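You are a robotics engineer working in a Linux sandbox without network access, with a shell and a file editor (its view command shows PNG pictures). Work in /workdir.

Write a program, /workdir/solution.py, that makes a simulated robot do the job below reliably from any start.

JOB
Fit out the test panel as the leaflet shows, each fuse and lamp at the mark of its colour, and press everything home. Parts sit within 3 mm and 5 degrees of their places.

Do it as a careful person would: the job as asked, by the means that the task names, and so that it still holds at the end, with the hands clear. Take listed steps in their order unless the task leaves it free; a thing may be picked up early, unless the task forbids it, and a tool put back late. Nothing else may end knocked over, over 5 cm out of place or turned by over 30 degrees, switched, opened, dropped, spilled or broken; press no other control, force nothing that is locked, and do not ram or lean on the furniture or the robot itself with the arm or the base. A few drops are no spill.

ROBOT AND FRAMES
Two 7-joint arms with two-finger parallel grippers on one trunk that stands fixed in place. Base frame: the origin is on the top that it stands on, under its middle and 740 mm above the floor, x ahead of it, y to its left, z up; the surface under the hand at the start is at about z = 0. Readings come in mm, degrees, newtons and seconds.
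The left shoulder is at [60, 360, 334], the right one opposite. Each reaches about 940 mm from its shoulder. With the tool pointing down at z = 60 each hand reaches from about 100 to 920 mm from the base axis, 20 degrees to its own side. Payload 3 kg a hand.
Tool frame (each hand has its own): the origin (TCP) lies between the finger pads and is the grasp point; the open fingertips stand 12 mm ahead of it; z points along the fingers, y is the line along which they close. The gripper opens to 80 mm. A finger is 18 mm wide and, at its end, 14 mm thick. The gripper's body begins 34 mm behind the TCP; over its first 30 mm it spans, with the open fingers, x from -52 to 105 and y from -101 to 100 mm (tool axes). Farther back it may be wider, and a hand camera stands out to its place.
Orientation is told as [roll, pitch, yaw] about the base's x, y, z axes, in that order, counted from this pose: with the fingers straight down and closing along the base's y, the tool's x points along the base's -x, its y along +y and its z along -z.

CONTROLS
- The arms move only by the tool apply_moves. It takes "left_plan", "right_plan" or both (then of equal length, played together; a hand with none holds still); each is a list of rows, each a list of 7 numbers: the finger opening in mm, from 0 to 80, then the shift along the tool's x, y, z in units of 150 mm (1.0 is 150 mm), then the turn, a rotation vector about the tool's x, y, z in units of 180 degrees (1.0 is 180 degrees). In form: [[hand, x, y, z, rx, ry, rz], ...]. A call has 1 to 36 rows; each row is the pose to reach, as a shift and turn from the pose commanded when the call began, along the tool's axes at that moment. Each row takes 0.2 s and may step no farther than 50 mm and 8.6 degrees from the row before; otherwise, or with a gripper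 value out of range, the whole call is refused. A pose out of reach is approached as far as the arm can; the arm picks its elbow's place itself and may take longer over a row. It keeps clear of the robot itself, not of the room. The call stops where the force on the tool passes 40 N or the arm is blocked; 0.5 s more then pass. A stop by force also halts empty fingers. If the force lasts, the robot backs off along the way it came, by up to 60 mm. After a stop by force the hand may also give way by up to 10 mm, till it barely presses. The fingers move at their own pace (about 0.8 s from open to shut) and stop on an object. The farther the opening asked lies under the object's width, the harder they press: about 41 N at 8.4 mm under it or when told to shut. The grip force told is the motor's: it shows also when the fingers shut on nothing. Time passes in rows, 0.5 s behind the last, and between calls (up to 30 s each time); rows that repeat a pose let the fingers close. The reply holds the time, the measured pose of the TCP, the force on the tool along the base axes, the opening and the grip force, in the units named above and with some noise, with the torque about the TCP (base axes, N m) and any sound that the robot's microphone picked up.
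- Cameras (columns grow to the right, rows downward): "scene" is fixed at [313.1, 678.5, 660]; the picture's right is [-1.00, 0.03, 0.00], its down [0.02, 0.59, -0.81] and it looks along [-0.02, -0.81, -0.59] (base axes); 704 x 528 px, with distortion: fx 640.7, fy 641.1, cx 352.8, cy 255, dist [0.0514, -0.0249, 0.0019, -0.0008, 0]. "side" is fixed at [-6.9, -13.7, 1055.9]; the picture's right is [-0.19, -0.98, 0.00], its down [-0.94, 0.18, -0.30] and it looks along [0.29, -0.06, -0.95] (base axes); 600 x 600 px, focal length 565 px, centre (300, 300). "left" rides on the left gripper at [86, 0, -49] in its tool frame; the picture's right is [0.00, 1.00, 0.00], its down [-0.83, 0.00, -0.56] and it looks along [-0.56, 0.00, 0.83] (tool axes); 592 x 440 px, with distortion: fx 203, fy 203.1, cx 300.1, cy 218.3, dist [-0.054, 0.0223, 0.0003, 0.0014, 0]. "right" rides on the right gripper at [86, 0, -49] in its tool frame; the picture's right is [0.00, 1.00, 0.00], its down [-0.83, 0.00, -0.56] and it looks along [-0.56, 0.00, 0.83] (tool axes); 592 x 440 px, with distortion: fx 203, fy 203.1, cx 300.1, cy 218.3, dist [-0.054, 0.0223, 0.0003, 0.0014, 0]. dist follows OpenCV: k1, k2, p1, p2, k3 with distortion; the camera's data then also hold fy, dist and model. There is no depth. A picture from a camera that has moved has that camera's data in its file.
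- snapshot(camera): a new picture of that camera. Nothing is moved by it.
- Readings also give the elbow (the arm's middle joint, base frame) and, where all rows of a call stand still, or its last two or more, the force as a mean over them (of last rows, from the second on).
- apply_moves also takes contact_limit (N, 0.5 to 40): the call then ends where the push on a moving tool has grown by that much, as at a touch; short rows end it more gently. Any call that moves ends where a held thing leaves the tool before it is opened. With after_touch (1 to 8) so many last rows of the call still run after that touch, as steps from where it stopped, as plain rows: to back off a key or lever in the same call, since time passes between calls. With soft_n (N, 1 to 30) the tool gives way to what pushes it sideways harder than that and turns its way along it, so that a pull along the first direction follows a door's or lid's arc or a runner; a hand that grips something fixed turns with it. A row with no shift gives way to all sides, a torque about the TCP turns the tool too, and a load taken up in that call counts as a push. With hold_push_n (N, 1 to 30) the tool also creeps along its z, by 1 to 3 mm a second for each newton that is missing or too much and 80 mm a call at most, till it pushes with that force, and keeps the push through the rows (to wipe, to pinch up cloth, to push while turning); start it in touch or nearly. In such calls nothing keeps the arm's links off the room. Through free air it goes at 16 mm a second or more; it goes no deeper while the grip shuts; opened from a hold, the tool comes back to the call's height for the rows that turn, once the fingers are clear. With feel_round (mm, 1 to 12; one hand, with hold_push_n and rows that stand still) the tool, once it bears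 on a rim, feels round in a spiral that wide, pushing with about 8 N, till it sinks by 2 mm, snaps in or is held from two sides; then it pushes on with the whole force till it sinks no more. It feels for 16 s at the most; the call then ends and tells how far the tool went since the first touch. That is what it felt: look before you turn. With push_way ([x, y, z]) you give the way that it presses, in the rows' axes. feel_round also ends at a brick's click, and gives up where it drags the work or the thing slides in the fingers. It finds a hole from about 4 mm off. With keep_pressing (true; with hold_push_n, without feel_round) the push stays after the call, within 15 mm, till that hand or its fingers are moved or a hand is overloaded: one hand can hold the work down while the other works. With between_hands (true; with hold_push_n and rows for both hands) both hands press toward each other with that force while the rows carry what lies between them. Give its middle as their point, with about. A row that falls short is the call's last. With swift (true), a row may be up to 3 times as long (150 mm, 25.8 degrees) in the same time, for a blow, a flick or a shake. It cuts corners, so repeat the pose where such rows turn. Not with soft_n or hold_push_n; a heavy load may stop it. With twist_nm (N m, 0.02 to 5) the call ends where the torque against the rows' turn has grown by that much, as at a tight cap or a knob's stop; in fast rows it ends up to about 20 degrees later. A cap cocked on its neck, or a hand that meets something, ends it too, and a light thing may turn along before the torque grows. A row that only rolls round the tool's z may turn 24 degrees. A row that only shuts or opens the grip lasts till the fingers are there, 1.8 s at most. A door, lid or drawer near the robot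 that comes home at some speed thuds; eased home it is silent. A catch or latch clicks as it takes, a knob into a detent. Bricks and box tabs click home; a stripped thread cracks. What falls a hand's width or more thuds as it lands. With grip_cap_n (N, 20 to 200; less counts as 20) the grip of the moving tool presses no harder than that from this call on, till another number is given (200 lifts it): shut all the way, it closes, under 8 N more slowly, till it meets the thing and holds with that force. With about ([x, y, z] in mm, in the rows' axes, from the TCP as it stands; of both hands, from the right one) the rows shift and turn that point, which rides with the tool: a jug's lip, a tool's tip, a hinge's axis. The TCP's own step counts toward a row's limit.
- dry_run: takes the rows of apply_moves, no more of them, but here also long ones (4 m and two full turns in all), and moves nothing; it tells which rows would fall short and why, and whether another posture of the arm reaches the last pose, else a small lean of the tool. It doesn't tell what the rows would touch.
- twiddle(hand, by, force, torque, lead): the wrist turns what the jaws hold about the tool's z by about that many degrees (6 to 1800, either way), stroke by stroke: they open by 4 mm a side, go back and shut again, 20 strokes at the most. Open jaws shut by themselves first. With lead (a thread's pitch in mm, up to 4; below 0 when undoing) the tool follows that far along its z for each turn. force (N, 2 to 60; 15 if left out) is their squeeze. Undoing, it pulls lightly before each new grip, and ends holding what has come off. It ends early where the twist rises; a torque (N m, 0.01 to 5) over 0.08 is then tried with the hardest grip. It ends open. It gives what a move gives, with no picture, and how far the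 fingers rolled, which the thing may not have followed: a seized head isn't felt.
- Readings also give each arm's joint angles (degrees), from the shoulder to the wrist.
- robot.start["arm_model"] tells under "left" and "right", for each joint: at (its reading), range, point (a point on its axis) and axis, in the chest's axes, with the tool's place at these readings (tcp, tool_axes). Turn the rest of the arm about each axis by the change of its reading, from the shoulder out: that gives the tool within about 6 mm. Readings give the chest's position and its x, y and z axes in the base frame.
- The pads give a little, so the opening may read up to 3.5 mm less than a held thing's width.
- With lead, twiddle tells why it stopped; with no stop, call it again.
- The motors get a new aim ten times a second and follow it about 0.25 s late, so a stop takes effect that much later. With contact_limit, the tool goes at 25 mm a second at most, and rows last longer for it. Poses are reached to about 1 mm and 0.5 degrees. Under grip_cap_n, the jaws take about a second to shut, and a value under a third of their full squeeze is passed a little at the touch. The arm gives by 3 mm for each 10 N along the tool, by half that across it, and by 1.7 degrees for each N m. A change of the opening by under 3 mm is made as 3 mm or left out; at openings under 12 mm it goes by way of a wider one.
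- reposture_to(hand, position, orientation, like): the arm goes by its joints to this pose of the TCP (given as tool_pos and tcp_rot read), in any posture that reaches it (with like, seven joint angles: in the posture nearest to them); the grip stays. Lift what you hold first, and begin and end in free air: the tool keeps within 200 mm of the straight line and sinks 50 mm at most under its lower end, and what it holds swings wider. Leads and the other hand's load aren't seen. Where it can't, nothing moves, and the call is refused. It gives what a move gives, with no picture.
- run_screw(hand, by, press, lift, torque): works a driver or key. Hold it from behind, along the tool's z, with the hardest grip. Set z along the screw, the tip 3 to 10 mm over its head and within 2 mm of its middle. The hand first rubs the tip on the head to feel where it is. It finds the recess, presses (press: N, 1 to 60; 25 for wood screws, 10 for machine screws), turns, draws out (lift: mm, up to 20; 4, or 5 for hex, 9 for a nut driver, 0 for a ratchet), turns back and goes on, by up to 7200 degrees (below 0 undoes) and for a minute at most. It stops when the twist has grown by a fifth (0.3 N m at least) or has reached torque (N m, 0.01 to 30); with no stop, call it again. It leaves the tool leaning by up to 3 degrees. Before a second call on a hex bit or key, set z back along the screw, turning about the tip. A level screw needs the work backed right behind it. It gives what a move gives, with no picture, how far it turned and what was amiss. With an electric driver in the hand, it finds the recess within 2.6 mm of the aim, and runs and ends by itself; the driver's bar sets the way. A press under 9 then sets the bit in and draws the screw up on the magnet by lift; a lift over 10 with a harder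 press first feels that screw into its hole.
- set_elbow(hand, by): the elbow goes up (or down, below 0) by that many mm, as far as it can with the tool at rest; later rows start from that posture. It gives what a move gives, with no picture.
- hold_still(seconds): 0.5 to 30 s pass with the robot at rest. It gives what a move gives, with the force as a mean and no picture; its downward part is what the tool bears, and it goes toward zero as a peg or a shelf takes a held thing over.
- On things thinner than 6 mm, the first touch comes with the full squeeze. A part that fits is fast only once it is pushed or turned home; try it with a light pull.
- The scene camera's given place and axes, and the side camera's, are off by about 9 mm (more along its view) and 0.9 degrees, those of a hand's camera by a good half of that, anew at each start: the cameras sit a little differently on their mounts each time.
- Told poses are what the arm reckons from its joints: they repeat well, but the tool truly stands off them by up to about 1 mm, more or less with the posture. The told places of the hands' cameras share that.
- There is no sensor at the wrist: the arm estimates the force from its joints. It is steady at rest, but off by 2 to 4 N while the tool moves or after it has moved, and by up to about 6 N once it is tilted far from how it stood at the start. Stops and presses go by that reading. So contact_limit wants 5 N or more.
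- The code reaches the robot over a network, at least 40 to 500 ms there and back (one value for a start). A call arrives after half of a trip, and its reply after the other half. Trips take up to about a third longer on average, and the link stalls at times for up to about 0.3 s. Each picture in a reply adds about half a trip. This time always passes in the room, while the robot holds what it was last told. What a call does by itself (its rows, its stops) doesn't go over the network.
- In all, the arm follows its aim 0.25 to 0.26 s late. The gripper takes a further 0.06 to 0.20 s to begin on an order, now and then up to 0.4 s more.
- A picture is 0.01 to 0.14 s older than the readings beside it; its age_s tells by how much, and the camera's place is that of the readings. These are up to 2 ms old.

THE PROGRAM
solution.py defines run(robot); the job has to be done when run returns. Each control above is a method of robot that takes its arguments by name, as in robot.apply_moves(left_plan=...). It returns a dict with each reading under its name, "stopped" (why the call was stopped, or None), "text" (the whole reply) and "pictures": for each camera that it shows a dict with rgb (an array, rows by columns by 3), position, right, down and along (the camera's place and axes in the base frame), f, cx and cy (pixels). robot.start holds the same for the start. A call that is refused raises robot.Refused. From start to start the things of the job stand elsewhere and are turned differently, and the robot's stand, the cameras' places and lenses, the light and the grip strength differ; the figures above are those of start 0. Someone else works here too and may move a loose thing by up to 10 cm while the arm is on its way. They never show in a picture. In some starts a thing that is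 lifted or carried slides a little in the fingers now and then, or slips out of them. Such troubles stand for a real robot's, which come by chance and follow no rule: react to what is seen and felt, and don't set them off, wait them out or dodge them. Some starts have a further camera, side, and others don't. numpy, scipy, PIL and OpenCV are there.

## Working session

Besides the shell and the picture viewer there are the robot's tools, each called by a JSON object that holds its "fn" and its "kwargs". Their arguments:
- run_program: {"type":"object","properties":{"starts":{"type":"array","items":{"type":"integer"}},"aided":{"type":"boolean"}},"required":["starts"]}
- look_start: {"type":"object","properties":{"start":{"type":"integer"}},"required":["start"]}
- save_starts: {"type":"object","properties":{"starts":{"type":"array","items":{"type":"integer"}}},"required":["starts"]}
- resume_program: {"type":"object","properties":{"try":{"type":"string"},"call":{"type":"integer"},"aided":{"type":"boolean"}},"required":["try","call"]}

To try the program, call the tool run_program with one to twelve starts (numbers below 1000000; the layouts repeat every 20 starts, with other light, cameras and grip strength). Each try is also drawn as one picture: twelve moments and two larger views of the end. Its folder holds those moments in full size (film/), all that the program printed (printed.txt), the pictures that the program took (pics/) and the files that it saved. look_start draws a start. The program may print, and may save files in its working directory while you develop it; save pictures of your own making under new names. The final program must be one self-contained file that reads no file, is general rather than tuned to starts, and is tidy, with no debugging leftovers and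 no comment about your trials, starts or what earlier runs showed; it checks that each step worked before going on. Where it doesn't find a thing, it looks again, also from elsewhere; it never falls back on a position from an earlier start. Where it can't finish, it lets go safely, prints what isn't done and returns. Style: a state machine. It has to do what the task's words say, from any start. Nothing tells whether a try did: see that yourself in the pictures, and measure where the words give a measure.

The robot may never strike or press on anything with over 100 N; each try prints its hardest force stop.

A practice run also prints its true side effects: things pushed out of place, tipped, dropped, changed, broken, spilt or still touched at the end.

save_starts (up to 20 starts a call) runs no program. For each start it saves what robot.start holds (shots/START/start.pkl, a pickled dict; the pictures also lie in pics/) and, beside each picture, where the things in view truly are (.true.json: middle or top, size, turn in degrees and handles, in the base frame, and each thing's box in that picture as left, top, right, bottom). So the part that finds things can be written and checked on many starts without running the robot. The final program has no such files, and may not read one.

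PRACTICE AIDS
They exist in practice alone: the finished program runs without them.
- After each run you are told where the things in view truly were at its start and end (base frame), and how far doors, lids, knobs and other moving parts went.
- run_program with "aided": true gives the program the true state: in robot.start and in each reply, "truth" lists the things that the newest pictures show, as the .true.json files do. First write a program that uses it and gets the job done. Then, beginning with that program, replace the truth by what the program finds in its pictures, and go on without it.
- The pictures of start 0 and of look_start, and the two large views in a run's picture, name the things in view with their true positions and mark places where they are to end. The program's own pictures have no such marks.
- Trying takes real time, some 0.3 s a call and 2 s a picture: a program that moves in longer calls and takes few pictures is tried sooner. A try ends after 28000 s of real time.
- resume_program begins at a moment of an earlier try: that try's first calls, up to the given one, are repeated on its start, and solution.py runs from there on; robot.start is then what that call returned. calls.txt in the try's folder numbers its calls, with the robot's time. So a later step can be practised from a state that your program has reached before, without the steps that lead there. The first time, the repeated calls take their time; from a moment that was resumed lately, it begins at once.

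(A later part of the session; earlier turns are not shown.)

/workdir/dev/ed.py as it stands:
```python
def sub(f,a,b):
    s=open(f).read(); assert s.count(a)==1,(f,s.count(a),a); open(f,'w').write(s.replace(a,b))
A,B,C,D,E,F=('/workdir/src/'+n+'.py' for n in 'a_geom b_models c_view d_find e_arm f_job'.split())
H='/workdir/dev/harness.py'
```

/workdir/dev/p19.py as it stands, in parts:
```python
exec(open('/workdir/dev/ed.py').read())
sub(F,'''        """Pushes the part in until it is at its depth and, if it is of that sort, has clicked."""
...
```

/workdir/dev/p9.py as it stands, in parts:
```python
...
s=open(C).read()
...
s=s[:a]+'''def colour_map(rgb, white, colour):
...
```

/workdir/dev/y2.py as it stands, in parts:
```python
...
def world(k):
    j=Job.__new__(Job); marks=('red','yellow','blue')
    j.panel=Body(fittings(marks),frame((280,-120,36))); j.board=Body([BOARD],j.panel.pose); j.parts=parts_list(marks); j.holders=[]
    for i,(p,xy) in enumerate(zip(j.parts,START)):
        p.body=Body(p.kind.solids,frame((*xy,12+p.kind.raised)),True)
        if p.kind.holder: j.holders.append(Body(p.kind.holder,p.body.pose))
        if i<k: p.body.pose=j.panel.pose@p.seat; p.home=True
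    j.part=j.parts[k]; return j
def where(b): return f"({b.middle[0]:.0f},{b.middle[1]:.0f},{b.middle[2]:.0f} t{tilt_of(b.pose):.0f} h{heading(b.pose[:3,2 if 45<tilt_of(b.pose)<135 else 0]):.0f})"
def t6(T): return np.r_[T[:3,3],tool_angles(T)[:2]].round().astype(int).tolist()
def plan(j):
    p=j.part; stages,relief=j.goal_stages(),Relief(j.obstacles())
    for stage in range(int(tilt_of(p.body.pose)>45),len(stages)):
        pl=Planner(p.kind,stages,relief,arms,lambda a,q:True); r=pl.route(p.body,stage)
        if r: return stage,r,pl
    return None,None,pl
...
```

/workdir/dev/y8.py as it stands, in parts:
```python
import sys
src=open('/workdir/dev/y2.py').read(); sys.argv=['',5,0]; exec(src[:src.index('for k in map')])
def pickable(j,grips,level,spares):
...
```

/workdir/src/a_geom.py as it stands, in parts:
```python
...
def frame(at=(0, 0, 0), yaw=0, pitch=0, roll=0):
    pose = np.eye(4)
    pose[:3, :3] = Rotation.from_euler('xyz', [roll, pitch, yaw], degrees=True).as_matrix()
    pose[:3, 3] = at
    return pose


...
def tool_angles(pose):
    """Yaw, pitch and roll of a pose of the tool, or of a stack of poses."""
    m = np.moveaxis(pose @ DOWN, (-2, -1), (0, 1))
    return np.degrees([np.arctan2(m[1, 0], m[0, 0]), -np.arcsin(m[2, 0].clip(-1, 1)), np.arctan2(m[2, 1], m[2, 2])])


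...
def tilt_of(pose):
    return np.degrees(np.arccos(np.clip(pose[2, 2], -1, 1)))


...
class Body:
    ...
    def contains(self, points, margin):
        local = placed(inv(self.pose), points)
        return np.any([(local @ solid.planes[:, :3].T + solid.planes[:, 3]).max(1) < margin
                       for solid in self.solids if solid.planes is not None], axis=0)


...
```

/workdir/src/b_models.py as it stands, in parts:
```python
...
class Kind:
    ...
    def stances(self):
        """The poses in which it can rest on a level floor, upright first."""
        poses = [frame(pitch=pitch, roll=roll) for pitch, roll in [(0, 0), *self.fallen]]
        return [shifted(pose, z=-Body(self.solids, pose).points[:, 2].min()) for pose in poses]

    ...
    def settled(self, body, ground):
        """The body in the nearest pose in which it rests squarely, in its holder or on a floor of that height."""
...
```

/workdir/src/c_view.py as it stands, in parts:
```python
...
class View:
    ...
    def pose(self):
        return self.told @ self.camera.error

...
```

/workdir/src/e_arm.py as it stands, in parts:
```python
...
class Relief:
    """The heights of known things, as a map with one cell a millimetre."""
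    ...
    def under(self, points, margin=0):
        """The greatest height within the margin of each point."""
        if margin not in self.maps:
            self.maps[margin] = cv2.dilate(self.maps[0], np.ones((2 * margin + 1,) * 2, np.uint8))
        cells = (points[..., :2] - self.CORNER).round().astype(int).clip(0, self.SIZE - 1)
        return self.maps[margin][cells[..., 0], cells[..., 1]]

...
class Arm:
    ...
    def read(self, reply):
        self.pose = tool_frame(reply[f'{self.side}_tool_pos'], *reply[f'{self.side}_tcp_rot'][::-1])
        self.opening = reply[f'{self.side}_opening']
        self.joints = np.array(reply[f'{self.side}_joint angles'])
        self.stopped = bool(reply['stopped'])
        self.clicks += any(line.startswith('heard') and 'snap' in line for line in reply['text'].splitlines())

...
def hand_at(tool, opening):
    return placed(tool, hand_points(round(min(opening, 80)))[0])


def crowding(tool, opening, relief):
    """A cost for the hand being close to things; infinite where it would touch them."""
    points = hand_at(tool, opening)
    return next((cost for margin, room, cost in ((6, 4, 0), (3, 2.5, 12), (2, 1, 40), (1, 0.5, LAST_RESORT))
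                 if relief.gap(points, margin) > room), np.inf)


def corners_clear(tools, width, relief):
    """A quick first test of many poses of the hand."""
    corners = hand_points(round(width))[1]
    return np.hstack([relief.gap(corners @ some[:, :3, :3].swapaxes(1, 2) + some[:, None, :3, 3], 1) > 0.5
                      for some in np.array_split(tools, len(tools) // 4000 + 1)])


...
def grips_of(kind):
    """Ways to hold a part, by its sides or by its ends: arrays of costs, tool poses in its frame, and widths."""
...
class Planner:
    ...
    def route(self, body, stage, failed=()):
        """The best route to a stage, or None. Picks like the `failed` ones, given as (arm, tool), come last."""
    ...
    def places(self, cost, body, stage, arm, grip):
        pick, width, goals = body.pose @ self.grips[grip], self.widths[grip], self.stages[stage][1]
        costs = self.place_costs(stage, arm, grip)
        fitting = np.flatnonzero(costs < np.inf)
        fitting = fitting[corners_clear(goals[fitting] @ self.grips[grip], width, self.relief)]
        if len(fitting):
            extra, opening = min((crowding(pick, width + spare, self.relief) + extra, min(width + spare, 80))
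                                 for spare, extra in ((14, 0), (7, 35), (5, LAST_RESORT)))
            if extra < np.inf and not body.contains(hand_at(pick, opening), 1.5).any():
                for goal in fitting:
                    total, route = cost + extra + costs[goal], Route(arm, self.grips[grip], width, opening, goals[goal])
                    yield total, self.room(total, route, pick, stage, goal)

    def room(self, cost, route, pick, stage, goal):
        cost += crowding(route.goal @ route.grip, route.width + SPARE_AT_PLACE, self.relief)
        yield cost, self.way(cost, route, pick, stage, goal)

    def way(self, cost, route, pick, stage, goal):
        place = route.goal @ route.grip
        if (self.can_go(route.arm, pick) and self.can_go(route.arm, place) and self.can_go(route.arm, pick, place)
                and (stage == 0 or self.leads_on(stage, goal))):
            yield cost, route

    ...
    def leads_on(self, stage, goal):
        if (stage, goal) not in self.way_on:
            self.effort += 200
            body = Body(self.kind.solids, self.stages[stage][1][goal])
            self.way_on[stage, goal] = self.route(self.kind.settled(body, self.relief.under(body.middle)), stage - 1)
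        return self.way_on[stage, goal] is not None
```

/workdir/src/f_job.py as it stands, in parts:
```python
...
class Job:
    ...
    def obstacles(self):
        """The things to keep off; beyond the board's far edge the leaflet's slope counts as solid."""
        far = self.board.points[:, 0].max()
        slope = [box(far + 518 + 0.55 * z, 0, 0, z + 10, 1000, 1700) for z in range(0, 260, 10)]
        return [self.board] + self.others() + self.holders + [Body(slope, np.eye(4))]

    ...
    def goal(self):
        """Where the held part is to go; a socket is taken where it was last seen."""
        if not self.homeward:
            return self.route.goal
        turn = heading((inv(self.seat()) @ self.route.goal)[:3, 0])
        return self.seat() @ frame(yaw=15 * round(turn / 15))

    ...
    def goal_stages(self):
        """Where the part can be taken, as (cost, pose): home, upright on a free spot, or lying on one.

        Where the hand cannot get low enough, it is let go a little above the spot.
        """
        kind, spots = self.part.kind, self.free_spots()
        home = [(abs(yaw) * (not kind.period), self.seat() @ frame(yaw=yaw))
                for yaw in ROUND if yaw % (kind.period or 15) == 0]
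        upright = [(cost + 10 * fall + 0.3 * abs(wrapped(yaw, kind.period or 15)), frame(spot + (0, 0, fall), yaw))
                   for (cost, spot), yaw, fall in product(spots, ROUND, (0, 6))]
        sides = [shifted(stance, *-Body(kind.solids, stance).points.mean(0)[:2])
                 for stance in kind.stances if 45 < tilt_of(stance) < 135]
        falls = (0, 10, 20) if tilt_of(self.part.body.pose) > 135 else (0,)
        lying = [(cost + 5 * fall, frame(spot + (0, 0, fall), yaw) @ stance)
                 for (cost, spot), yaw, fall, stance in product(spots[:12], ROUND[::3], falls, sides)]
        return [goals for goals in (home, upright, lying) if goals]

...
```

{"fn": "run_program", "kwargs": {"starts": [1,6,11,16,22,27], "aided": true}}

```text
start 1: the program ran to its end; ended at 1178 s after 746 calls; force stops 0; side effects: none; picture: runs/030_start1/film.png
truly, at the start (base frame, mm): big can capacitor middle [325.0, -355.0, 47.0], turned -90.0 degrees; small can capacitor middle [325.0, -435.0, 41.0], turned -90.0 degrees; red fuse middle [280.0, 159.0, 24.0], turned -90.0 degrees; yellow fuse middle [280.0, 94.0, 24.0], turned -90.0 degrees; blue fuse middle [280.0, 224.0, 24.0], turned -90.0 degrees; porcelain fuse cover middle [400.0, 225.0, 33.0], turned -90.0 degrees; porcelain fuse cover middle [400.0, 160.0, 33.0], turned -90.0 degrees; porcelain fuse cover middle [400.0, 95.0, 33.0], turned -90.0 degrees; red pilot lamp middle [205.0, 95.0, 31.0], turned -90.0 degrees; yellow pilot lamp middle [205.0, 225.0, 31.0], turned -90.0 degrees; blue pilot lamp middle [205.0, 160.0, 31.0], turned -90.0 degrees; mushroom knob middle [410.0, -395.0, 25.0], turned -90.0 degrees; plug-in relay middle [235.0, -355.0, 40.0],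 turned -90.0 degrees; plug-in relay middle [235.0, -435.0, 40.0], turned -90.0 degrees; test panel leaflet middle [595.0, -129.0, 133.0], turned -90.0 degrees; panel parts board middle [325.0, -120.0, 13.0], turned -90.0 degrees
truly, at the end (base frame, mm): big can capacitor middle [338.0, -178.0, 71.0], turned -90.0 degrees; small can capacitor middle [338.0, -242.0, 65.0], turned -90.0 degrees; red fuse middle [241.0, 2.0, 56.0], turned -90.0 degrees; yellow fuse middle [241.0, -56.0, 56.0], turned -90.0 degrees; blue fuse middle [241.0, -114.0, 56.0], turned -90.0 degrees; porcelain fuse cover middle [240.0, -56.0, 57.0], turned -90.0 degrees; porcelain fuse cover middle [240.0, -114.0, 57.0], turned -90.0 degrees; porcelain fuse cover middle [240.0, 2.0, 57.0], turned -90.0 degrees; red pilot lamp middle [338.0, 2.0, 56.0], turned -109.0 degrees; yellow pilot lamp middle [338.0, -56.0, 56.0], turned -88.0 degrees; blue pilot lamp middle [338.0, -114.0, 56.0], turned -90.0 degrees; mushroom knob middle [410.0, -448.0, 25.0], turned -95.0 degrees; plug-in relay middle [219.0, -242.0, 65.0], turned -90.0 degrees; plug-in relay middle [218.0, -178.0, 65.0], turned -90.0 degrees; towel middle [123.0, 600.0, 20.0], its own corners [[53.0, 642.0, 1.0], [11.0, 548.0, 16.0], [268.0, 559.0, 1.0], [219.0, 688.0, 1.0]], 28% lying open; test panel middle [280.0, -120.0, 36.0], turned -90.0 degrees
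All parts are fitted and pressed home.
blue fuse: PAGLXPS(278,224,23 t0 h1)+=
yellow fuse: +aXPS(240,-56,59 t1 h0~)PAGprv
red fuse: PAGLXPS(280,160,23 t0 h1)+=
fuse cover: PAGLXPS(402,160,33 t0 h-1)+=
fuse cover: PAPAGLXPS(348,246,33 t0 h174)+=
fuse cover: PAGLXPS(399,93,33 t0 h-0)+=
blue lamp: +aXPS(337,-114,67 t1 h0~)PAGprv
yellow lamp: PAGLXPS(204,225,41 t0 h-0)+=
red lamp: PAGLXPS(205,95,41 t0 h0)+=
small capacitor: PRAGLXPS(327,-435,44 t0 h0)+=
big capacitor: PAGLXPS(328,-356,52 t0 h-0)+=
knob: +XPS(411,-448,19 t180 h180)P!
knob: PS(411,-448,19 t180 h-180)P!
knob: PS(411,-448,19 t180 h-180)P!
knob: PGIVEUP
relay: PS+XPS(222,-247,88 t1 h1~)+=

start 6: the program ran to its end; ended at 2508 s after 1487 calls; force stops 0; side effects: none; picture: runs/030_start6/film.png
truly, at the start (base frame, mm): big can capacitor middle [325.0, -355.0, 47.0], turned -90.0 degrees; small can capacitor middle [325.0, -435.0, 41.0], turned -90.0 degrees; red fuse middle [280.0, 159.0, 24.0], turned -90.0 degrees; yellow fuse middle [280.0, 94.0, 24.0], turned -90.0 degrees; blue fuse middle [280.0, 224.0, 24.0], turned -90.0 degrees; porcelain fuse cover middle [400.0, 225.0, 33.0], turned -90.0 degrees; porcelain fuse cover middle [400.0, 160.0, 33.0], turned -90.0 degrees; porcelain fuse cover middle [400.0, 95.0, 33.0], turned -90.0 degrees; red pilot lamp middle [205.0, 95.0, 31.0], turned -90.0 degrees; yellow pilot lamp middle [205.0, 225.0, 31.0], turned -90.0 degrees; blue pilot lamp middle [205.0, 160.0, 31.0], turned -90.0 degrees; mushroom knob middle [410.0, -395.0, 25.0], turned -90.0 degrees; plug-in relay middle [235.0, -355.0, 40.0], turned -90.0 degrees; plug-in relay middle [235.0, -435.0, 40.0], turned -90.0 degrees; test panel leaflet middle [601.0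, -144.0, 133.0], turned -89.0 degrees; panel parts board middle [325.0, -120.0, 13.0], turned -90.0 degrees
truly, at the end (base frame, mm): big can capacitor middle [295.0, -214.0, 71.0], turned -103.0 degrees; small can capacitor middle [281.0, -276.0, 65.0], turned 100.0 degrees; red fuse middle [241.0, -16.0, 56.0], turned -103.0 degrees; yellow fuse middle [228.0, -73.0, 56.0], turned -103.0 degrees; blue fuse middle [214.0, -129.0, 56.0], turned -103.0 degrees; porcelain fuse cover middle [241.0, -16.0, 57.0], turned -103.0 degrees; porcelain fuse cover middle [214.0, -129.0, 57.0], turned -103.0 degrees; porcelain fuse cover middle [227.0, -73.0, 57.0], turned -103.0 degrees; red pilot lamp middle [336.0, -39.0, 56.0], turned 77.0 degrees; yellow pilot lamp middle [323.0, -95.0, 56.0], turned -103.0 degrees; blue pilot lamp middle [278.0, -64.0, 47.0], turned 6.0 degrees; mushroom knob middle [427.0, -447.0, 25.0], turned 123.0 degrees; plug-in relay middle [235.0, -355.0, 40.0], turned -90.0 degrees; plug-in relay middle [178.0, -187.0, 65.0], turned -103.0 degrees; test panel middle [252.0, -144.0, 36.0], turned -103.0 degrees; towel middle [123.0, 600.0, 20.0], its own corners [[53.0, 643.0, 1.0], [10.0, 548.0, 16.0], [268.0, 559.0, 1.0], [219.0, 689.0, 1.0]], 28% lying open
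All parts are fitted and pressed home.
blue fuse: PAGLXPS(281,224,23 t0 h-0)+=
yellow fuse: PAGLXPS(281,95,23 t0 h0)+=
red fuse: +XPS(261,60,18 t0 h145)PAG+D+=
fuse cover: +aXPS(241,-114,58 t1 h0~)PAGprv
fuse cover: +aXPS(241,-56,58 t0 h1~)PAGprv
fuse cover: PAGLXPS(401,225,32 t0 h0~)+=
blue lamp: +XPS(291,-47,45 t90 h-72)PR!
yellow lamp: PSPAGLXPS(206,225,41 t0 h0)+=
red lamp: PAGLXPS(92,63,9 t86 h21~)+DR+=
blue lamp: P!
blue lamp: PS(292,-47,45 t90 h-70)P!
blue lamp: PGIVEUP
small capacitor: PS+XPS(413,-358,24 t90 h-130)PAPAG+DR+apaFCap=PAGpap=+apapaFC=PAGpap=PAGpap=PAGpap=+aFBPGIVEUP
big capacitor: PAGLXPS(323,-357,52 t0 h-0)+=
knob: PAGLXPS(427,-447,19 t180 h180)P!
knob: PS(427,-447,19 t180 h-180)P!
knob: PS(427,-447,19 t180 h-180)P!
knob: PGIVEUP
relay: PSPAGLXPS(235,-434,52 t0 h-0)+=
relay: P!
relay: PS(235,-354,52 t0 h-0)P!
relay: PS(234,-354,52 t0 h0)P!
relay: PGIVEUP

start 11: the program ran to its end; ended at 1644 s after 1384 calls; force stops 1, the hardest at 44 N; side effects: none; picture: runs/030_start11/film.png
truly, at the start (base frame, mm): big can capacitor middle [325.0, -355.0, 47.0], turned -90.0 degrees; small can capacitor middle [325.0, -435.0, 41.0], turned -90.0 degrees; red fuse middle [280.0, 159.0, 24.0], turned -90.0 degrees; yellow fuse middle [280.0, 94.0, 24.0], turned -90.0 degrees; blue fuse middle [280.0, 224.0, 24.0], turned -90.0 degrees; porcelain fuse cover middle [400.0, 225.0, 33.0], turned -90.0 degrees; porcelain fuse cover middle [400.0, 160.0, 33.0], turned -90.0 degrees; porcelain fuse cover middle [400.0, 95.0, 33.0], turned -90.0 degrees; red pilot lamp middle [205.0, 95.0, 31.0], turned -90.0 degrees; yellow pilot lamp middle [205.0, 225.0, 31.0], turned -90.0 degrees; blue pilot lamp middle [205.0, 160.0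, 31.0], turned -90.0 degrees; mushroom knob middle [410.0, -395.0, 25.0], turned -90.0 degrees; plug-in relay middle [235.0, -355.0, 40.0], turned -90.0 degrees; plug-in relay middle [235.0, -435.0, 40.0], turned -90.0 degrees; test panel leaflet middle [595.0, -120.0, 133.0], turned -90.0 degrees; test panel middle [280.0, -120.0, 36.0], turned -90.0 degrees
truly, at the end (base frame, mm): big can capacitor middle [338.0, -178.0, 71.0], turned -90.0 degrees; small can capacitor middle [338.0, -242.0, 65.0], turned -90.0 degrees; red fuse middle [241.0, 2.0, 56.0], turned -90.0 degrees; yellow fuse middle [241.0, -56.0, 56.0], turned -90.0 degrees; blue fuse middle [241.0, -114.0, 56.0], turned -90.0 degrees; porcelain fuse cover middle [240.0, -56.0, 57.0], turned -90.0 degrees; porcelain fuse cover middle [240.0, -114.0, 57.0], turned -90.0 degrees; porcelain fuse cover middle [240.0, 2.0, 57.0], turned -90.0 degrees; red pilot lamp middle [338.0, 2.0, 56.0], turned 15.0 degrees; yellow pilot lamp middle [338.0, -56.0, 56.0], turned -120.0 degrees; blue pilot lamp middle [338.0, -114.0, 56.0], turned -92.0 degrees; mushroom knob middle [278.0, -210.0, 59.0], turned -90.0 degrees; plug-in relay middle [218.0, -242.0, 65.0], turned -90.0 degrees; plug-in relay middle [218.0, -178.0, 65.0], turned -90.0 degrees; towel middle [123.0, 600.0, 20.0], its own corners [[53.0, 642.0, 1.0], [11.0, 548.0, 16.0], [268.0, 559.0, 1.0], [219.0, 688.0, 1.0]], 28% lying open; test panel middle [280.0, -120.0, 36.0], turned -90.0 degrees
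All parts are fitted and pressed home.
blue fuse: +aXPS(241,-115,62 t0 h-0~)PAGprv
yellow fuse: PAGLXPS(279,94,24 t0 h-0)+=
red fuse: +aXPS(240,1,60 t2 h-1~)PAGprv
fuse cover: PAGLXPS(399,158,33 t0 h1)+=
fuse cover: PAGLXPS(399,223,33 t0 h0)+=
fuse cover: PAGLXPS(400,93,33 t0 h0)+=
blue lamp: +XPS(217,138,55 t1 h0~)+=
yellow lamp: PAGLXPS(130,244,11 t90 h1)+DR+BPRAGLCDR+D+=
red lamp: PAGLXPS(214,123,36 t93 h60~)+D+=
small capacitor: +XPS(335,-306,45 t0 h-0)+=
big capacitor: PAGLXPS(328,-355,53 t0 h-0)+=
knob: PAGLXPS(412,-395,30 t0 h5)+=
relay: +XPS(224,-493,26 t90 h-82)PAG+DR+=
relay: PAGLXPS(235,-355,51 t0 h-0~)+=

start 16: the program ran to its end; ended at 1652 s after 1109 calls; force stops 2, the hardest at 40 N; side effects: none; picture: runs/030_start16/film.png
truly, at the start (base frame, mm): big can capacitor middle [325.0, -355.0, 47.0], turned -90.0 degrees; small can capacitor middle [325.0, -435.0, 41.0], turned -90.0 degrees; red fuse middle [280.0, 159.0, 24.0], turned -90.0 degrees; yellow fuse middle [280.0, 94.0, 24.0], turned -90.0 degrees; blue fuse middle [280.0, 224.0, 24.0], turned -90.0 degrees; porcelain fuse cover middle [400.0, 225.0, 33.0], turned -90.0 degrees; porcelain fuse cover middle [400.0, 160.0, 33.0], turned -90.0 degrees; porcelain fuse cover middle [400.0, 95.0, 33.0], turned -90.0 degrees; red pilot lamp middle [205.0, 95.0, 31.0], turned -90.0 degrees; yellow pilot lamp middle [205.0, 225.0, 31.0], turned -90.0 degrees; blue pilot lamp middle [205.0, 160.0, 31.0], turned -90.0 degrees; mushroom knob middle [410.0, -395.0, 25.0], turned -90.0 degrees; plug-in relay middle [235.0, -355.0, 40.0], turned -90.0 degrees; plug-in relay middle [235.0, -435.0, 40.0], turned -90.0 degrees; test panel leaflet middle [595.0, -120.0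, 133.0], turned -90.0 degrees; panel parts board middle [325.0, -120.0, 13.0], turned -90.0 degrees
truly, at the end (base frame, mm): big can capacitor middle [338.0, -175.0, 71.0], turned -90.0 degrees; small can capacitor middle [337.0, -239.0, 65.0], turned -91.0 degrees; red fuse middle [242.0, 6.0, 56.0], turned -91.0 degrees; yellow fuse middle [242.0, -52.0, 56.0], turned -91.0 degrees; blue fuse middle [241.0, -110.0, 56.0], turned -91.0 degrees; porcelain fuse cover middle [241.0, -52.0, 57.0], turned -90.0 degrees; porcelain fuse cover middle [240.0, -110.0, 57.0], turned -90.0 degrees; porcelain fuse cover middle [241.0, 6.0, 57.0], turned -90.0 degrees; red pilot lamp middle [339.0, 5.0, 56.0], turned -48.0 degrees; yellow pilot lamp middle [339.0, -53.0, 56.0], turned -91.0 degrees; blue pilot lamp middle [338.0, -111.0, 56.0], turned -90.0 degrees; mushroom knob middle [278.0, -206.0, 59.0], turned -90.0 degrees; plug-in relay middle [217.0, -238.0, 65.0], turned -91.0 degrees; plug-in relay middle [218.0, -174.0, 65.0], turned -91.0 degrees; towel middle [123.0, 600.0, 20.0], its own corners [[53.0, 642.0, 1.0], [11.0, 548.0, 16.0], [268.0, 559.0, 1.0], [219.0, 688.0, 1.0]], 28% lying open; test panel middle [280.0, -116.0, 36.0], turned -91.0 degrees
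All parts are fitted and pressed home.
blue fuse: PAGLXPS(279,226,23 t0 h-0)+=
yellow fuse: PAGLXPS(280,96,23 t0 h-0)+=
red fuse: +XPS(247,74,18 t0 h8)+=
fuse cover: +aXPS(239,-113,59 t1 h-0~)PAGprv
fuse cover: PAGLXPS(399,226,33 t0 h-0)+=
fuse cover: +XPS(357,71,33 t0 h-1)+=
blue lamp: PAGLXPS(205,161,41 t0 h-0)+=
yellow lamp: PAGLXPS(205,226,41 t0 h0)+=
red lamp: +XPS(290,160,22 t90 h-41)+DRPA+=
small capacitor: PAGLXPS(325,-436,44 t0 h-0)+=
big capacitor: PAGLXPS(324,-356,52 t0 h0)+=
knob: PAGLXPS(410,-395,29 t0 h6)PA+=
relay: PAGLXPS(233,-435,52 t0 h-0)+=
relay: +XPS(231,-303,25 t90 h-107)PR!
relay: PS(236,-289,40 t55 h70~)+DR+=

start 22: the program ran to its end; ended at 1687 s after 1226 calls; force stops 0; side effects: none; picture: runs/030_start22/film.png
truly, at the start (base frame, mm): big can capacitor middle [325.0, -355.0, 47.0], turned -90.0 degrees; small can capacitor middle [325.0, -435.0, 41.0], turned -90.0 degrees; red fuse middle [280.0, 159.0, 24.0], turned -90.0 degrees; yellow fuse middle [280.0, 94.0, 24.0], turned -90.0 degrees; blue fuse middle [280.0, 224.0, 24.0], turned -90.0 degrees; porcelain fuse cover middle [400.0, 225.0, 33.0], turned -90.0 degrees; porcelain fuse cover middle [400.0, 160.0, 33.0], turned -90.0 degrees; porcelain fuse cover middle [400.0, 95.0, 33.0], turned -90.0 degrees; red pilot lamp middle [205.0, 95.0, 31.0], turned -90.0 degrees; yellow pilot lamp middle [205.0, 225.0, 31.0], turned -90.0 degrees; blue pilot lamp middle [205.0, 160.0, 31.0], turned -90.0 degrees; mushroom knob middle [410.0, -395.0, 25.0], turned -90.0 degrees; plug-in relay middle [235.0, -355.0, 40.0], turned -90.0 degrees; plug-in relay middle [235.0, -435.0, 40.0], turned -90.0 degrees; test panel leaflet middle [599.0, -112.0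, 133.0], turned -91.0 degrees; panel parts board middle [325.0, -120.0, 13.0], turned -90.0 degrees
truly, at the end (base frame, mm): big can capacitor middle [331.0, -354.0, 47.0], turned -91.0 degrees; small can capacitor middle [338.0, -242.0, 65.0], turned -90.0 degrees; red fuse middle [241.0, 2.0, 56.0], turned -90.0 degrees; yellow fuse middle [241.0, -56.0, 56.0], turned -90.0 degrees; blue fuse middle [241.0, -114.0, 56.0], turned -90.0 degrees; porcelain fuse cover middle [252.0, 129.0, 33.0], turned -137.0 degrees; porcelain fuse cover middle [255.0, -55.0, 69.0], turned -91.0 degrees; porcelain fuse cover middle [240.0, 2.0, 57.0], turned -90.0 degrees; red pilot lamp middle [338.0, 2.0, 56.0], turned -89.0 degrees; yellow pilot lamp middle [338.0, -56.0, 56.0], turned -89.0 degrees; blue pilot lamp middle [338.0, -114.0, 56.0], turned -89.0 degrees; mushroom knob middle [278.0, -210.0, 59.0], turned -90.0 degrees; plug-in relay middle [218.0, -242.0, 65.0], turned -90.0 degrees; plug-in relay middle [219.0, -177.0, 65.0], turned -90.0 degrees; towel middle [123.0, 600.0, 20.0], its own corners [[53.0, 643.0, 1.0], [10.0, 548.0, 16.0], [268.0, 559.0, 1.0], [219.0, 689.0, 1.0]], 28% lying open; test panel middle [280.0, -120.0, 36.0], turned -90.0 degrees
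The fuse cover was not found.
All parts are fitted and pressed home.
blue fuse: PAGLXPS(280,225,23 t0 h1)+=
yellow fuse: +aXPS(240,-56,62 t1 h0~)PAGprv
red fuse: PAGLXPS(280,160,23 t0 h-0)+=
fuse cover: +XPS(255,-51,65 t92 h90~)PA!PSGIVEUP
fuse cover: +XPS(242,127,36 t177 h-49~)P!
fuse cover: PS+aXPS(240,2,58 t0 h-0~)PAGPAGprv
fuse cover: PAP!
fuse cover: PS(242,129,46 t2 h131~)PAPR!
fuse cover: PGIVEUP
blue lamp: PSPAG+XPS(248,73,41 t0 h0)+=
yellow lamp: PAGLXPS(205,225,41 t0 h0)+=
red lamp: PAGLXPS(201,100,47 t13 h1~)PRAGLC=
small capacitor: +XPS(325,-432,45 t0 h0)+=
big capacitor: PAGLXPS(250,148,44 t91 h133~)PAPA!PS(213,-49,51 t90 h-90)PAPA!PS(250,148,45 t91 h134~)PAPA!PS(2...107 h131~)PGIVEUP
knob: PAGLXPS(411,-392,29 t0 h-1)+=
relay: +aXPS(219,-172,84 t1 h0~)PAGprv
relay: PAGLBPAGLBPAGLBPAG+=

start 27: the program ran to its end; ended at 1252 s after 784 calls; force stops 0; side effects: none; picture: runs/030_start27/film.png
truly, at the start (base frame, mm): big can capacitor middle [325.0, -355.0, 47.0], turned -90.0 degrees; small can capacitor middle [325.0, -435.0, 41.0], turned -90.0 degrees; red fuse middle [280.0, 159.0, 24.0], turned -90.0 degrees; yellow fuse middle [280.0, 94.0, 24.0], turned -90.0 degrees; blue fuse middle [280.0, 224.0, 24.0], turned -90.0 degrees; porcelain fuse cover middle [400.0, 225.0, 33.0], turned -90.0 degrees; porcelain fuse cover middle [400.0, 160.0, 33.0], turned -90.0 degrees; porcelain fuse cover middle [400.0, 95.0, 33.0], turned -90.0 degrees; red pilot lamp middle [205.0, 95.0, 31.0], turned -90.0 degrees; yellow pilot lamp middle [205.0, 225.0, 31.0], turned -90.0 degrees; blue pilot lamp middle [205.0, 160.0, 31.0], turned -90.0 degrees; mushroom knob middle [410.0, -395.0, 25.0], turned -90.0 degrees; plug-in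 relay middle [235.0, -355.0, 40.0], turned -90.0 degrees; plug-in relay middle [235.0, -435.0, 40.0], turned -90.0 degrees; test panel leaflet middle [595.0, -120.0, 133.0], turned -90.0 degrees; panel parts board middle [325.0, -120.0, 13.0], turned -90.0 degrees
truly, at the end (base frame, mm): big can capacitor middle [338.0, -178.0, 71.0], turned -91.0 degrees; small can capacitor middle [338.0, -242.0, 65.0], turned -90.0 degrees; red fuse middle [241.0, 2.0, 56.0], turned 90.0 degrees; yellow fuse middle [241.0, -56.0, 56.0], turned -90.0 degrees; blue fuse middle [241.0, -114.0, 56.0], turned -90.0 degrees; porcelain fuse cover middle [240.0, -56.0, 57.0], turned 90.0 degrees; porcelain fuse cover middle [240.0, -114.0, 57.0], turned -90.0 degrees; porcelain fuse cover middle [240.0, 2.0, 57.0], turned -90.0 degrees; red pilot lamp middle [338.0, 2.0, 56.0], turned -90.0 degrees; yellow pilot lamp middle [338.0, -56.0, 56.0], turned 167.0 degrees; blue pilot lamp middle [338.0, -114.0, 56.0], turned -90.0 degrees; mushroom knob middle [278.0, -210.0, 59.0], turned -90.0 degrees; plug-in relay middle [218.0, -242.0, 65.0], turned -90.0 degrees; plug-in relay middle [218.0, -178.0, 65.0], turned -90.0 degrees; test panel middle [280.0, -120.0, 36.0], turned -90.0 degrees; panel parts board middle [325.0, -120.0, 13.0], turned -90.0 degrees
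All parts are fitted and pressed home.
blue fuse: PAGLXPS(280,225,23 t0 h0)+=
yellow fuse: PAGLXPS(281,94,23 t0 h178)+=
red fuse: +XPS(274,130,18 t0 h179)+=
fuse cover: +aXPS(240,-114,57 t0 h0~)PAGprv
fuse cover: +XPS(265,55,33 t76 h-90~)+D+=
fuse cover: PAGLXPS(399,94,33 t0 h0)+=
blue lamp: +aXPS(338,-114,67 t1 h0~)PAGprv
yellow lamp: +XPS(296,337,11 t90 h89)+DR+=
red lamp: PAGLXPS(205,95,39 t4 h-0~)+=
small capacitor: PAGLXPS(326,-434,44 t0 h-0)+=
knob: PAGLXPS(411,-394,29 t0 h2)+=
relay: PAGLXPS(235,-354,52 t0 h1)+=
```

```bash
cd /workdir; grep -n -E "route \(411,-448|route \(427,-447" runs/030_start1/log.txt runs/030_start6/log.txt | head; cat dev/y2.py; ls dev
```

```text
runs/030_start1/log.txt:1252:   route (411,-448,19 t180 h180) stage 1 dry 0 effort 5016 None
runs/030_start1/log.txt:1253:   route (411,-448,19 t180 h180) stage 2 dry 0 effort 5016 None
runs/030_start1/log.txt:1271:   route (411,-448,19 t180 h-180) stage 1 dry 0 effort 5035 None
runs/030_start1/log.txt:1272:   route (411,-448,19 t180 h-180) stage 2 dry 0 effort 5035 None
runs/030_start1/log.txt:1291:   route (411,-448,19 t180 h-180) stage 1 dry 0 effort 5035 None
runs/030_start1/log.txt:1292:   route (411,-448,19 t180 h-180) stage 2 dry 0 effort 5035 None
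runs/030_start6/log.txt:2176:   route (427,-447,19 t180 h180) stage 1 dry 0 effort 3429 None
runs/030_start6/log.txt:2177:   route (427,-447,19 t180 h180) stage 2 dry 0 effort 3429 None
runs/030_start6/log.txt:2196:   route (427,-447,19 t180 h-180) stage 1 dry 0 effort 3431 None
runs/030_start6/log.txt:2197:   route (427,-447,19 t180 h-180) stage 2 dry 0 effort 3431 None
import sys; sys.path.insert(0,'/workdir/dev')
exec(open('/workdir/dev/r.py').read())
rng=np.random.default_rng(int(sys.argv[1]))
def mkarm(side):
    a=Arm.__new__(Arm); a.side=side; a.sign=1 if side=='left' else -1; a.shoulder=np.array([60,360*a.sign]); return a
arms=[mkarm('left'),mkarm('right')]
START=[(280,224),(280,94),(280,159),(400,95),(400,160),(400,225),(205,160),(205,225),(205,95),(325,-435),(325,-355),(410,-395),(235,-355),(235,-435)]
def world(k):
    j=Job.__new__(Job); marks=('red','yellow','blue')
    j.panel=Body(fittings(marks),frame((280,-120,36))); j.board=Body([BOARD],j.panel.pose); j.parts=parts_list(marks); j.holders=[]
    for i,(p,xy) in enumerate(zip(j.parts,START)):
        p.body=Body(p.kind.solids,frame((*xy,12+p.kind.raised)),True)
        if p.kind.holder: j.holders.append(Body(p.kind.holder,p.body.pose))
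        if i<k: p.body.pose=j.panel.pose@p.seat; p.home=True
    j.part=j.parts[k]; return j
def where(b): return f"({b.middle[0]:.0f},{b.middle[1]:.0f},{b.middle[2]:.0f} t{tilt_of(b.pose):.0f} h{heading(b.pose[:3,2 if 45<tilt_of(b.pose)<135 else 0]):.0f})"
def t6(T): return np.r_[T[:3,3],tool_angles(T)[:2]].round().astype(int).tolist()
def plan(j):
    p=j.part; stages,relief=j.goal_stages(),Relief(j.obstacles())
    for stage in range(int(tilt_of(p.body.pose)>45),len(stages)):
        pl=Planner(p.kind,stages,relief,arms,lambda a,q:True); r=pl.route(p.body,stage)
        if r: return stage,r,pl
    return None,None,pl
for k in map(int,sys.argv[3:]):
  for n in range(int(sys.argv[2])):
    j=world(k); p=j.part; rel=Relief(j.obstacles()); x0=np.array(START[k])
    while int(sys.argv[2])>1:
        st=p.kind.stances; st=st[rng.integers(len(st)>1,len(st))]
        xy=x0+rng.normal(0,40,2); g=rel.under(np.r_[xy,0])
        b=Body(p.kind.solids,frame((*xy,g),rng.uniform(-180,180))@st,True)
        pts=np.vstack([b.points,(b.points+b.middle)/2,(b.points+np.roll(b.points,1,0))/2])
        if g in (0,12) and (rel.under(pts,1)<=g).all() and rel.under(b.middle)==g: p.body=b; break
    t=time.time(); s=f'{p.kind.name} {where(p.body)}'
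    for step in range(5):
        stage,r,pl=plan(j)
        if not r: s+=f' NONE e{pl.effort}'; break
        s+=f' | {stage}{r.arm.side[0]} w{r.width:.0f}+{r.opening-r.width:.0f} {t6(p.body.pose@r.grip)[3:]}>{t6(r.goal@r.grip)}'
        if stage==0: break
        b=Body(p.kind.solids,r.goal); p.body=p.kind.settled(b,rel.under(b.middle))
    print(s.replace(', ',','),f'{time.time()-t:.0f}s',flush=True)
ba.py
base.py
base2.py
build.sh
c1.py
c2.py
c3.py
cal0.pkl
cal10.pkl
colours.pkl
e1.py
e2.py
e3.py
e4.py
e5.py
e6.py
e7.py
e8.py
ed.py
ef.py
ev.sh
harness.py
inj.py
k2.py
kin.py
lg.sh
m1.py
p1.py
p10.py
p11.py
p12.py
p13.py
p14.py
p15.py
p16.py
p17.py
p18.py
p19.py
p2.py
p3.py
p4.py
p5.py
p6.py
p7.py
p8.py
p9.py
probe1.py
r.py
show.py
snaps.py
src_v2
srch.py
t.py
t1.py
t2.py
t3.py
t4.py
t5.py
t6.py
u1.py
u2.py
u3.py
u4.py
u5.py
u6.py
v1.py
v2.py
vt.py
w1.py
w2.py
w3.py
w4.py
w5.py
w6.py
w7.py
x1.py
x2.py
y1.py
y2.py
y3.py
y4.py
y5.py
y6.py
y7.py
y8.py
z1.py
z10.py
z11.py
z12.py
z13.py
z14.py
z2.py
z3.py
z4.py
z5.py
z6.py
z7.py
z8.py
z9.py
```

```bash
cd /workdir; cat > dev/q1.py <<'EOF'
import sys; sys.argv=[sys.argv[0],'0','1']+sys.argv[1:0]
exec(open('/workdir/dev/y2.py').read())
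j=world(11); p=j.part; rel=Relief(j.obstacles())
for xy in ((411,-448),(380,-330),(427,-447),(300,300)):
  for si in (1,2,3):
    st=p.kind.stances[si]; p.body=Body(p.kind.solids,frame((*xy,rel.under(np.r_[xy,0])),20)@st,True)
    t=time.time(); s=f'{p.kind.name} {where(p.body)}'
    for step in range(5):
        stage,r,pl=plan(j)
        if not r: s+=f' NONE e{pl.effort}'; break
        s+=f' | {stage}{r.arm.side[0]} w{r.width:.0f}+{r.opening-r.width:.0f} {t6(p.body.pose@r.grip)[2:]}>{t6(r.goal@r.grip)}'
        if stage==0: break
        b=Body(p.kind.solids,r.goal); p.body=p.kind.settled(b,rel.under(b.middle))
    print(s.replace(', ',','),f'{time.time()-t:.0f}s',flush=True)
EOF
python dev/q1.py; grep -h "PATH knob" runs/0[12]*/log.txt | grep -E "t(1[0-9][0-9]|[4-9][0-9]) " | cut -c1-200
```

```text
knob (428,-442,28 t90 h20) | 2r w31+14 [31,20,15]>[395,-459,31,-45,15] | 1r w31+14 [31,135,-25]>[326,-487,38,-60,65] | 0r w31+14 [43,-15,15]>[280,-210,77,-15,15] 13s
knob (426,-443,28 t60 h20) | 1r w31+14 [32,20,30]>[389,-456,35,60,-30] | 0r w31+14 [43,-15,15]>[280,-210,77,-15,15] 7s
knob (411,-448,20 t180 h-160) NONE e4922 1s
knob (397,-324,28 t90 h20) | 2r w31+14 [31,20,20]>[395,-399,31,-45,20] | 1r w31+14 [31,135,-25]>[391,-488,38,-75,65] | 0r w31+14 [43,-15,15]>[280,-210,77,-15,15] 11s
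knob (395,-325,28 t60 h20) | 1r w31+14 [32,20,35]>[354,-620,23,15,-25] | 0r w31+14 [31,-15,15]>[280,-210,77,-15,15] 7s
knob (380,-330,20 t180 h-160) NONE e3844 1s
knob (444,-441,28 t90 h20) | 2r w31+14 [31,20,15]>[395,-459,31,-45,15] | 1r w31+14 [31,135,-25]>[326,-487,38,-60,65] | 0r w31+14 [43,-15,15]>[280,-210,77,-15,15] 11s
knob (442,-442,28 t60 h20) | 1r w31+14 [32,20,25]>[390,-455,37,60,-35] | 0r w31+14 [43,-15,15]>[280,-210,77,-15,15] 7s
knob (427,-447,20 t180 h-160) NONE e3256 1s
knob (317,306,16 t90 h20) NONE e40259 4s
knob (315,305,16 t60 h20) | 1l w31+7 [20,20,50]>[390,154,37,0,-10] | 0r w31+14 [43,-30,15]>[280,-210,77,-15,15] 4s
knob (300,300,8 t180 h-160) NONE e40000 3s
PATH knob: +XPS(332,-369,27 t60 h78)PA+DR+=
```

```bash
cd /workdir; cat > dev/q2.py <<'EOF'
import sys; sys.argv=[sys.argv[0],'0','1']+sys.argv[1:0]
exec(open('/workdir/dev/y2.py').read())
for k in (11,3,12,9,10,6):
  j=world(k); p=j.part; rel=Relief([j.board]); costs,grips,widths=grips_of(p.kind)
  for st in p.kind.stances:
   for fall in (0,20):
    b=Body(p.kind.solids,frame((400,-400,12+fall))@st,True); tools=b.pose@grips
    yaw,pitch,roll=tool_angles(tools); ok=np.flatnonzero((abs(roll)<1)&(pitch>-46)&(pitch<76)&(tools[:,2,2]<0)&corners_clear(tools,widths.min(),rel))
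    out={}
    for name,good in (('all',ok),('good',ok[costs[ok]<1000])):
        good=good[np.argsort(pitch[good])]
        def fine(g): return crowding(tools[g],widths[g]+5,rel)<np.inf and not b.contains(hand_at(tools[g],widths[g]+5),1.5).any()
        out[name]=[next((round(pitch[g]) for g in gg if fine(g)),None) for gg in (good,good[::-1])]
    print(p.kind.name,round(tilt_of(st)),'fall',fall,out)
EOF
python dev/q2.py
```

```text
knob 0 fall 0 {'all': [-40, 65], 'good': [-35, 60]}
knob 0 fall 20 {'all': [-45, 75], 'good': [-45, 75]}
knob 90 fall 0 {'all': [-35, 65], 'good': [-35, 60]}
knob 90 fall 20 {'all': [-45, 75], 'good': [-45, 70]}
knob 60 fall 0 {'all': [-40, 65], 'good': [-35, 60]}
knob 60 fall 20 {'all': [-45, 75], 'good': [-45, 75]}
knob 180 fall 0 {'all': [-35, 55], 'good': [-30, 50]}
knob 180 fall 20 {'all': [-45, 75], 'good': [-40, 65]}
fuse cover 0 fall 0 {'all': [-45, 70], 'good': [-40, 65]}
fuse cover 0 fall 20 {'all': [-45, 75], 'good': [-45, 75]}
fuse cover 90 fall 0 {'all': [-35, 55], 'good': [-35, 50]}
fuse cover 90 fall 20 {'all': [-45, 75], 'good': [-45, 70]}
fuse cover 90 fall 0 {'all': [-45, 75], 'good': [-45, 75]}
fuse cover 90 fall 20 {'all': [-45, 75], 'good': [-45, 75]}
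fuse cover 180 fall 0 {'all': [-40, 65], 'good': [-35, 60]}
fuse cover 180 fall 20 {'all': [-45, 75], 'good': [-40, 75]}
relay 0 fall 0 {'all': [-45, 75], 'good': [-45, 75]}
relay 0 fall 20 {'all': [-45, 75], 'good': [-45, 75]}
relay 90 fall 0 {'all': [-35, 70], 'good': [-35, 60]}
relay 90 fall 20 {'all': [-45, 75], 'good': [-45, 75]}
relay 90 fall 0 {'all': [-30, 55], 'good': [-25, 50]}
relay 90 fall 20 {'all': [-40, 75], 'good': [-35, 70]}
relay 90 fall 0 {'all': [-35, 55], 'good': [-30, 50]}
relay 90 fall 20 {'all': [-45, 75], 'good': [-40, 65]}
relay 90 fall 0 {'all': [-35, 55], 'good': [-30, 50]}
relay 90 fall 20 {'all': [-45, 75], 'good': [-40, 65]}
relay 180 fall 0 {'all': [-35, 60], 'good': [-35, 50]}
relay 180 fall 20 {'all': [-45, 75], 'good': [-45, 70]}
small capacitor 0 fall 0 {'all': [-45, 75], 'good': [-45, 75]}
small capacitor 0 fall 20 {'all': [-45, 75], 'good': [-45, 75]}
small capacitor 90 fall 0 {'all': [-35, 65], 'good': [-30, 60]}
small capacitor 90 fall 20 {'all': [-45, 75], 'good': [-40, 75]}
big capacitor 0 fall 0 {'all': [-45, 75], 'good': [-45, 75]}
big capacitor 0 fall 20 {'all': [-45, 75], 'good': [-45, 75]}
big capacitor 90 fall 0 {'all': [-35, 70], 'good': [-35, 60]}
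big capacitor 90 fall 20 {'all': [-45, 75], 'good': [-45, 75]}
blue lamp 0 fall 0 {'all': [-45, 70], 'good': [-40, 65]}
blue lamp 0 fall 20 {'all': [-45, 75], 'good': [-45, 75]}
blue lamp 90 fall 0 {'all': [-35, 65], 'good': [-30, 40]}
blue lamp 90 fall 20 {'all': [-45, 75], 'good': [-40, 75]}
```

```bash
cd /workdir; cat > dev/p20.py <<'EOF'
exec(open('/workdir/dev/ed.py').read())
sub(F,"""        falls = (0, 10, 20) if tilt_of(self.part.body.pose) > 135 else (0,)
""","""        falls = (0,)
        if tilt_of(self.part.body.pose) > 135:
            falls = (0, 10, 20)
            sides = [side @ frame(yaw=spin) for side, spin in product(sides, range(0, 1 if kind.period else 180, 30))]
""")
sub(E,"""        if (stage, goal) not in self.way_on:
            self.effort += 200
            body = Body(self.kind.solids, self.stages[stage][1][goal])
            self.way_on[stage, goal] = self.route(self.kind.settled(body, self.relief.under(body.middle)), stage - 1)
        return self.way_on[stage, goal] is not None
""","""        body = Body(self.kind.solids, goal)
        body = self.kind.settled(body, self.relief.under(body.middle))
        key = (stage, *body.pose.round(2).ravel())
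        if key not in self.way_on:
            self.effort += 200
            self.way_on[key] = self.route(body, stage - 1)
        return self.way_on[key] is not None
""")
sub(E,"self.leads_on(stage, goal))","self.leads_on(stage, route.goal))")
sub(E,"yield total, self.room(total, route, pick, stage, goal)","yield total, self.room(total, route, pick, stage)")
sub(E,"def room(self, cost, route, pick, stage, goal):","def room(self, cost, route, pick, stage):")
sub(E,"self.way(cost, route, pick, stage, goal)","self.way(cost, route, pick, stage)")
sub(E,"def way(self, cost, route, pick, stage, goal):","def way(self, cost, route, pick, stage):")
EOF
python dev/p20.py; sed -i 's/(300,300))/(300,-560),(400,-600),(200,-350))/' dev/q1.py; python dev/q1.py
```

```text
knob (428,-442,28 t90 h20) | 2r w31+14 [31,20,15]>[395,-459,31,-45,15] | 1r w31+14 [31,135,-25]>[326,-487,38,-60,65] | 0r w31+14 [43,-15,15]>[280,-210,77,-15,15] 11s
knob (426,-443,28 t60 h20) | 1r w31+14 [32,20,30]>[389,-456,35,60,-30] | 0r w31+14 [43,-15,15]>[280,-210,77,-15,15] 7s
knob (411,-448,20 t180 h-160) | 2r w31+14 [31,-100,-25]>[390,-462,41,-90,65] | 1r w31+14 [33,-90,-25]>[390,-460,40,-90,65] | 0r w31+14 [43,-15,15]>[280,-210,77,-15,15] 12s
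knob (397,-324,28 t90 h20) | 2r w31+14 [31,20,20]>[395,-399,31,-45,20] | 1r w31+14 [31,135,-25]>[391,-488,38,-75,65] | 0r w31+14 [43,-15,15]>[280,-210,77,-15,15] 12s
knob (395,-325,28 t60 h20) | 1r w31+14 [32,20,35]>[354,-620,23,15,-25] | 0r w31+14 [31,-15,15]>[280,-210,77,-15,15] 7s
knob (380,-330,20 t180 h-160) | 2r w31+14 [31,-10,-20]>[390,-492,43,-90,70] | 1r w31+14 [31,-90,-25]>[391,-488,38,-75,65] | 0r w31+14 [43,-15,15]>[280,-210,77,-15,15] 13s
knob (444,-441,28 t90 h20) | 2r w31+14 [31,20,15]>[395,-459,31,-45,15] | 1r w31+14 [31,135,-25]>[326,-487,38,-60,65] | 0r w31+14 [43,-15,15]>[280,-210,77,-15,15] 12s
knob (442,-442,28 t60 h20) | 1r w31+14 [32,20,25]>[390,-455,37,60,-35] | 0r w31+14 [43,-15,15]>[280,-210,77,-15,15] 7s
knob (427,-447,20 t180 h-160) | 2r w31+14 [31,-70,-25]>[390,-462,41,-90,65] | 1r w31+14 [33,-90,-25]>[390,-460,40,-90,65] | 0r w31+14 [43,-15,15]>[280,-210,77,-15,15] 13s
knob (317,-554,16 t90 h20) | 1r w31+14 [26,-153,-24]>[363,-494,35,-60,65] | 0r w31+14 [43,-15,15]>[280,-210,77,-15,15] 8s
knob (315,-555,16 t60 h20) | 1r w31+14 [20,20,40]>[354,-620,23,15,-20] | 0r w31+14 [31,-15,15]>[280,-210,77,-15,15] 8s
knob (300,-560,8 t180 h-160) | 2r w31+14 [19,-130,-20]>[358,-493,40,-90,70] | 1r w31+14 [31,-90,-25]>[359,-487,38,-60,65] | 0r w31+14 [43,-15,15]>[280,-210,77,-15,15] 14s
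knob (417,-594,16 t90 h20) | 2r w31+14 [19,20,15]>[360,-625,19,-45,15] | 1r w31+14 [19,135,-25]>[359,-487,38,-60,65] | 0r w31+14 [43,-15,15]>[280,-210,77,-15,15] 13s
knob (415,-595,16 t60 h20) | 1r w31+14 [20,20,30]>[389,-486,35,60,-30] | 0r w31+14 [43,-15,15]>[280,-210,77,-15,15] 8s
knob (400,-600,8 t180 h-160) | 2r w31+14 [17,-10,-20]>[390,-490,39,-90,70] | 1r w31+14 [31,-90,-25]>[391,-488,38,-75,65] | 0r w31+14 [43,-15,15]>[280,-210,77,-15,15] 14s
knob (217,-344,28 t90 h20) NONE e31 1s
knob (215,-345,28 t60 h20) NONE e9 0s
knob (200,-350,20 t180 h-160) | 2r w31+14 [31,-10,-30]>[358,-492,31,-90,60] | 1r w31+14 [31,-90,-25]>[359,-487,38,-60,65] | 0r w31+14 [43,-15,15]>[280,-210,77,-15,15] 13s
```

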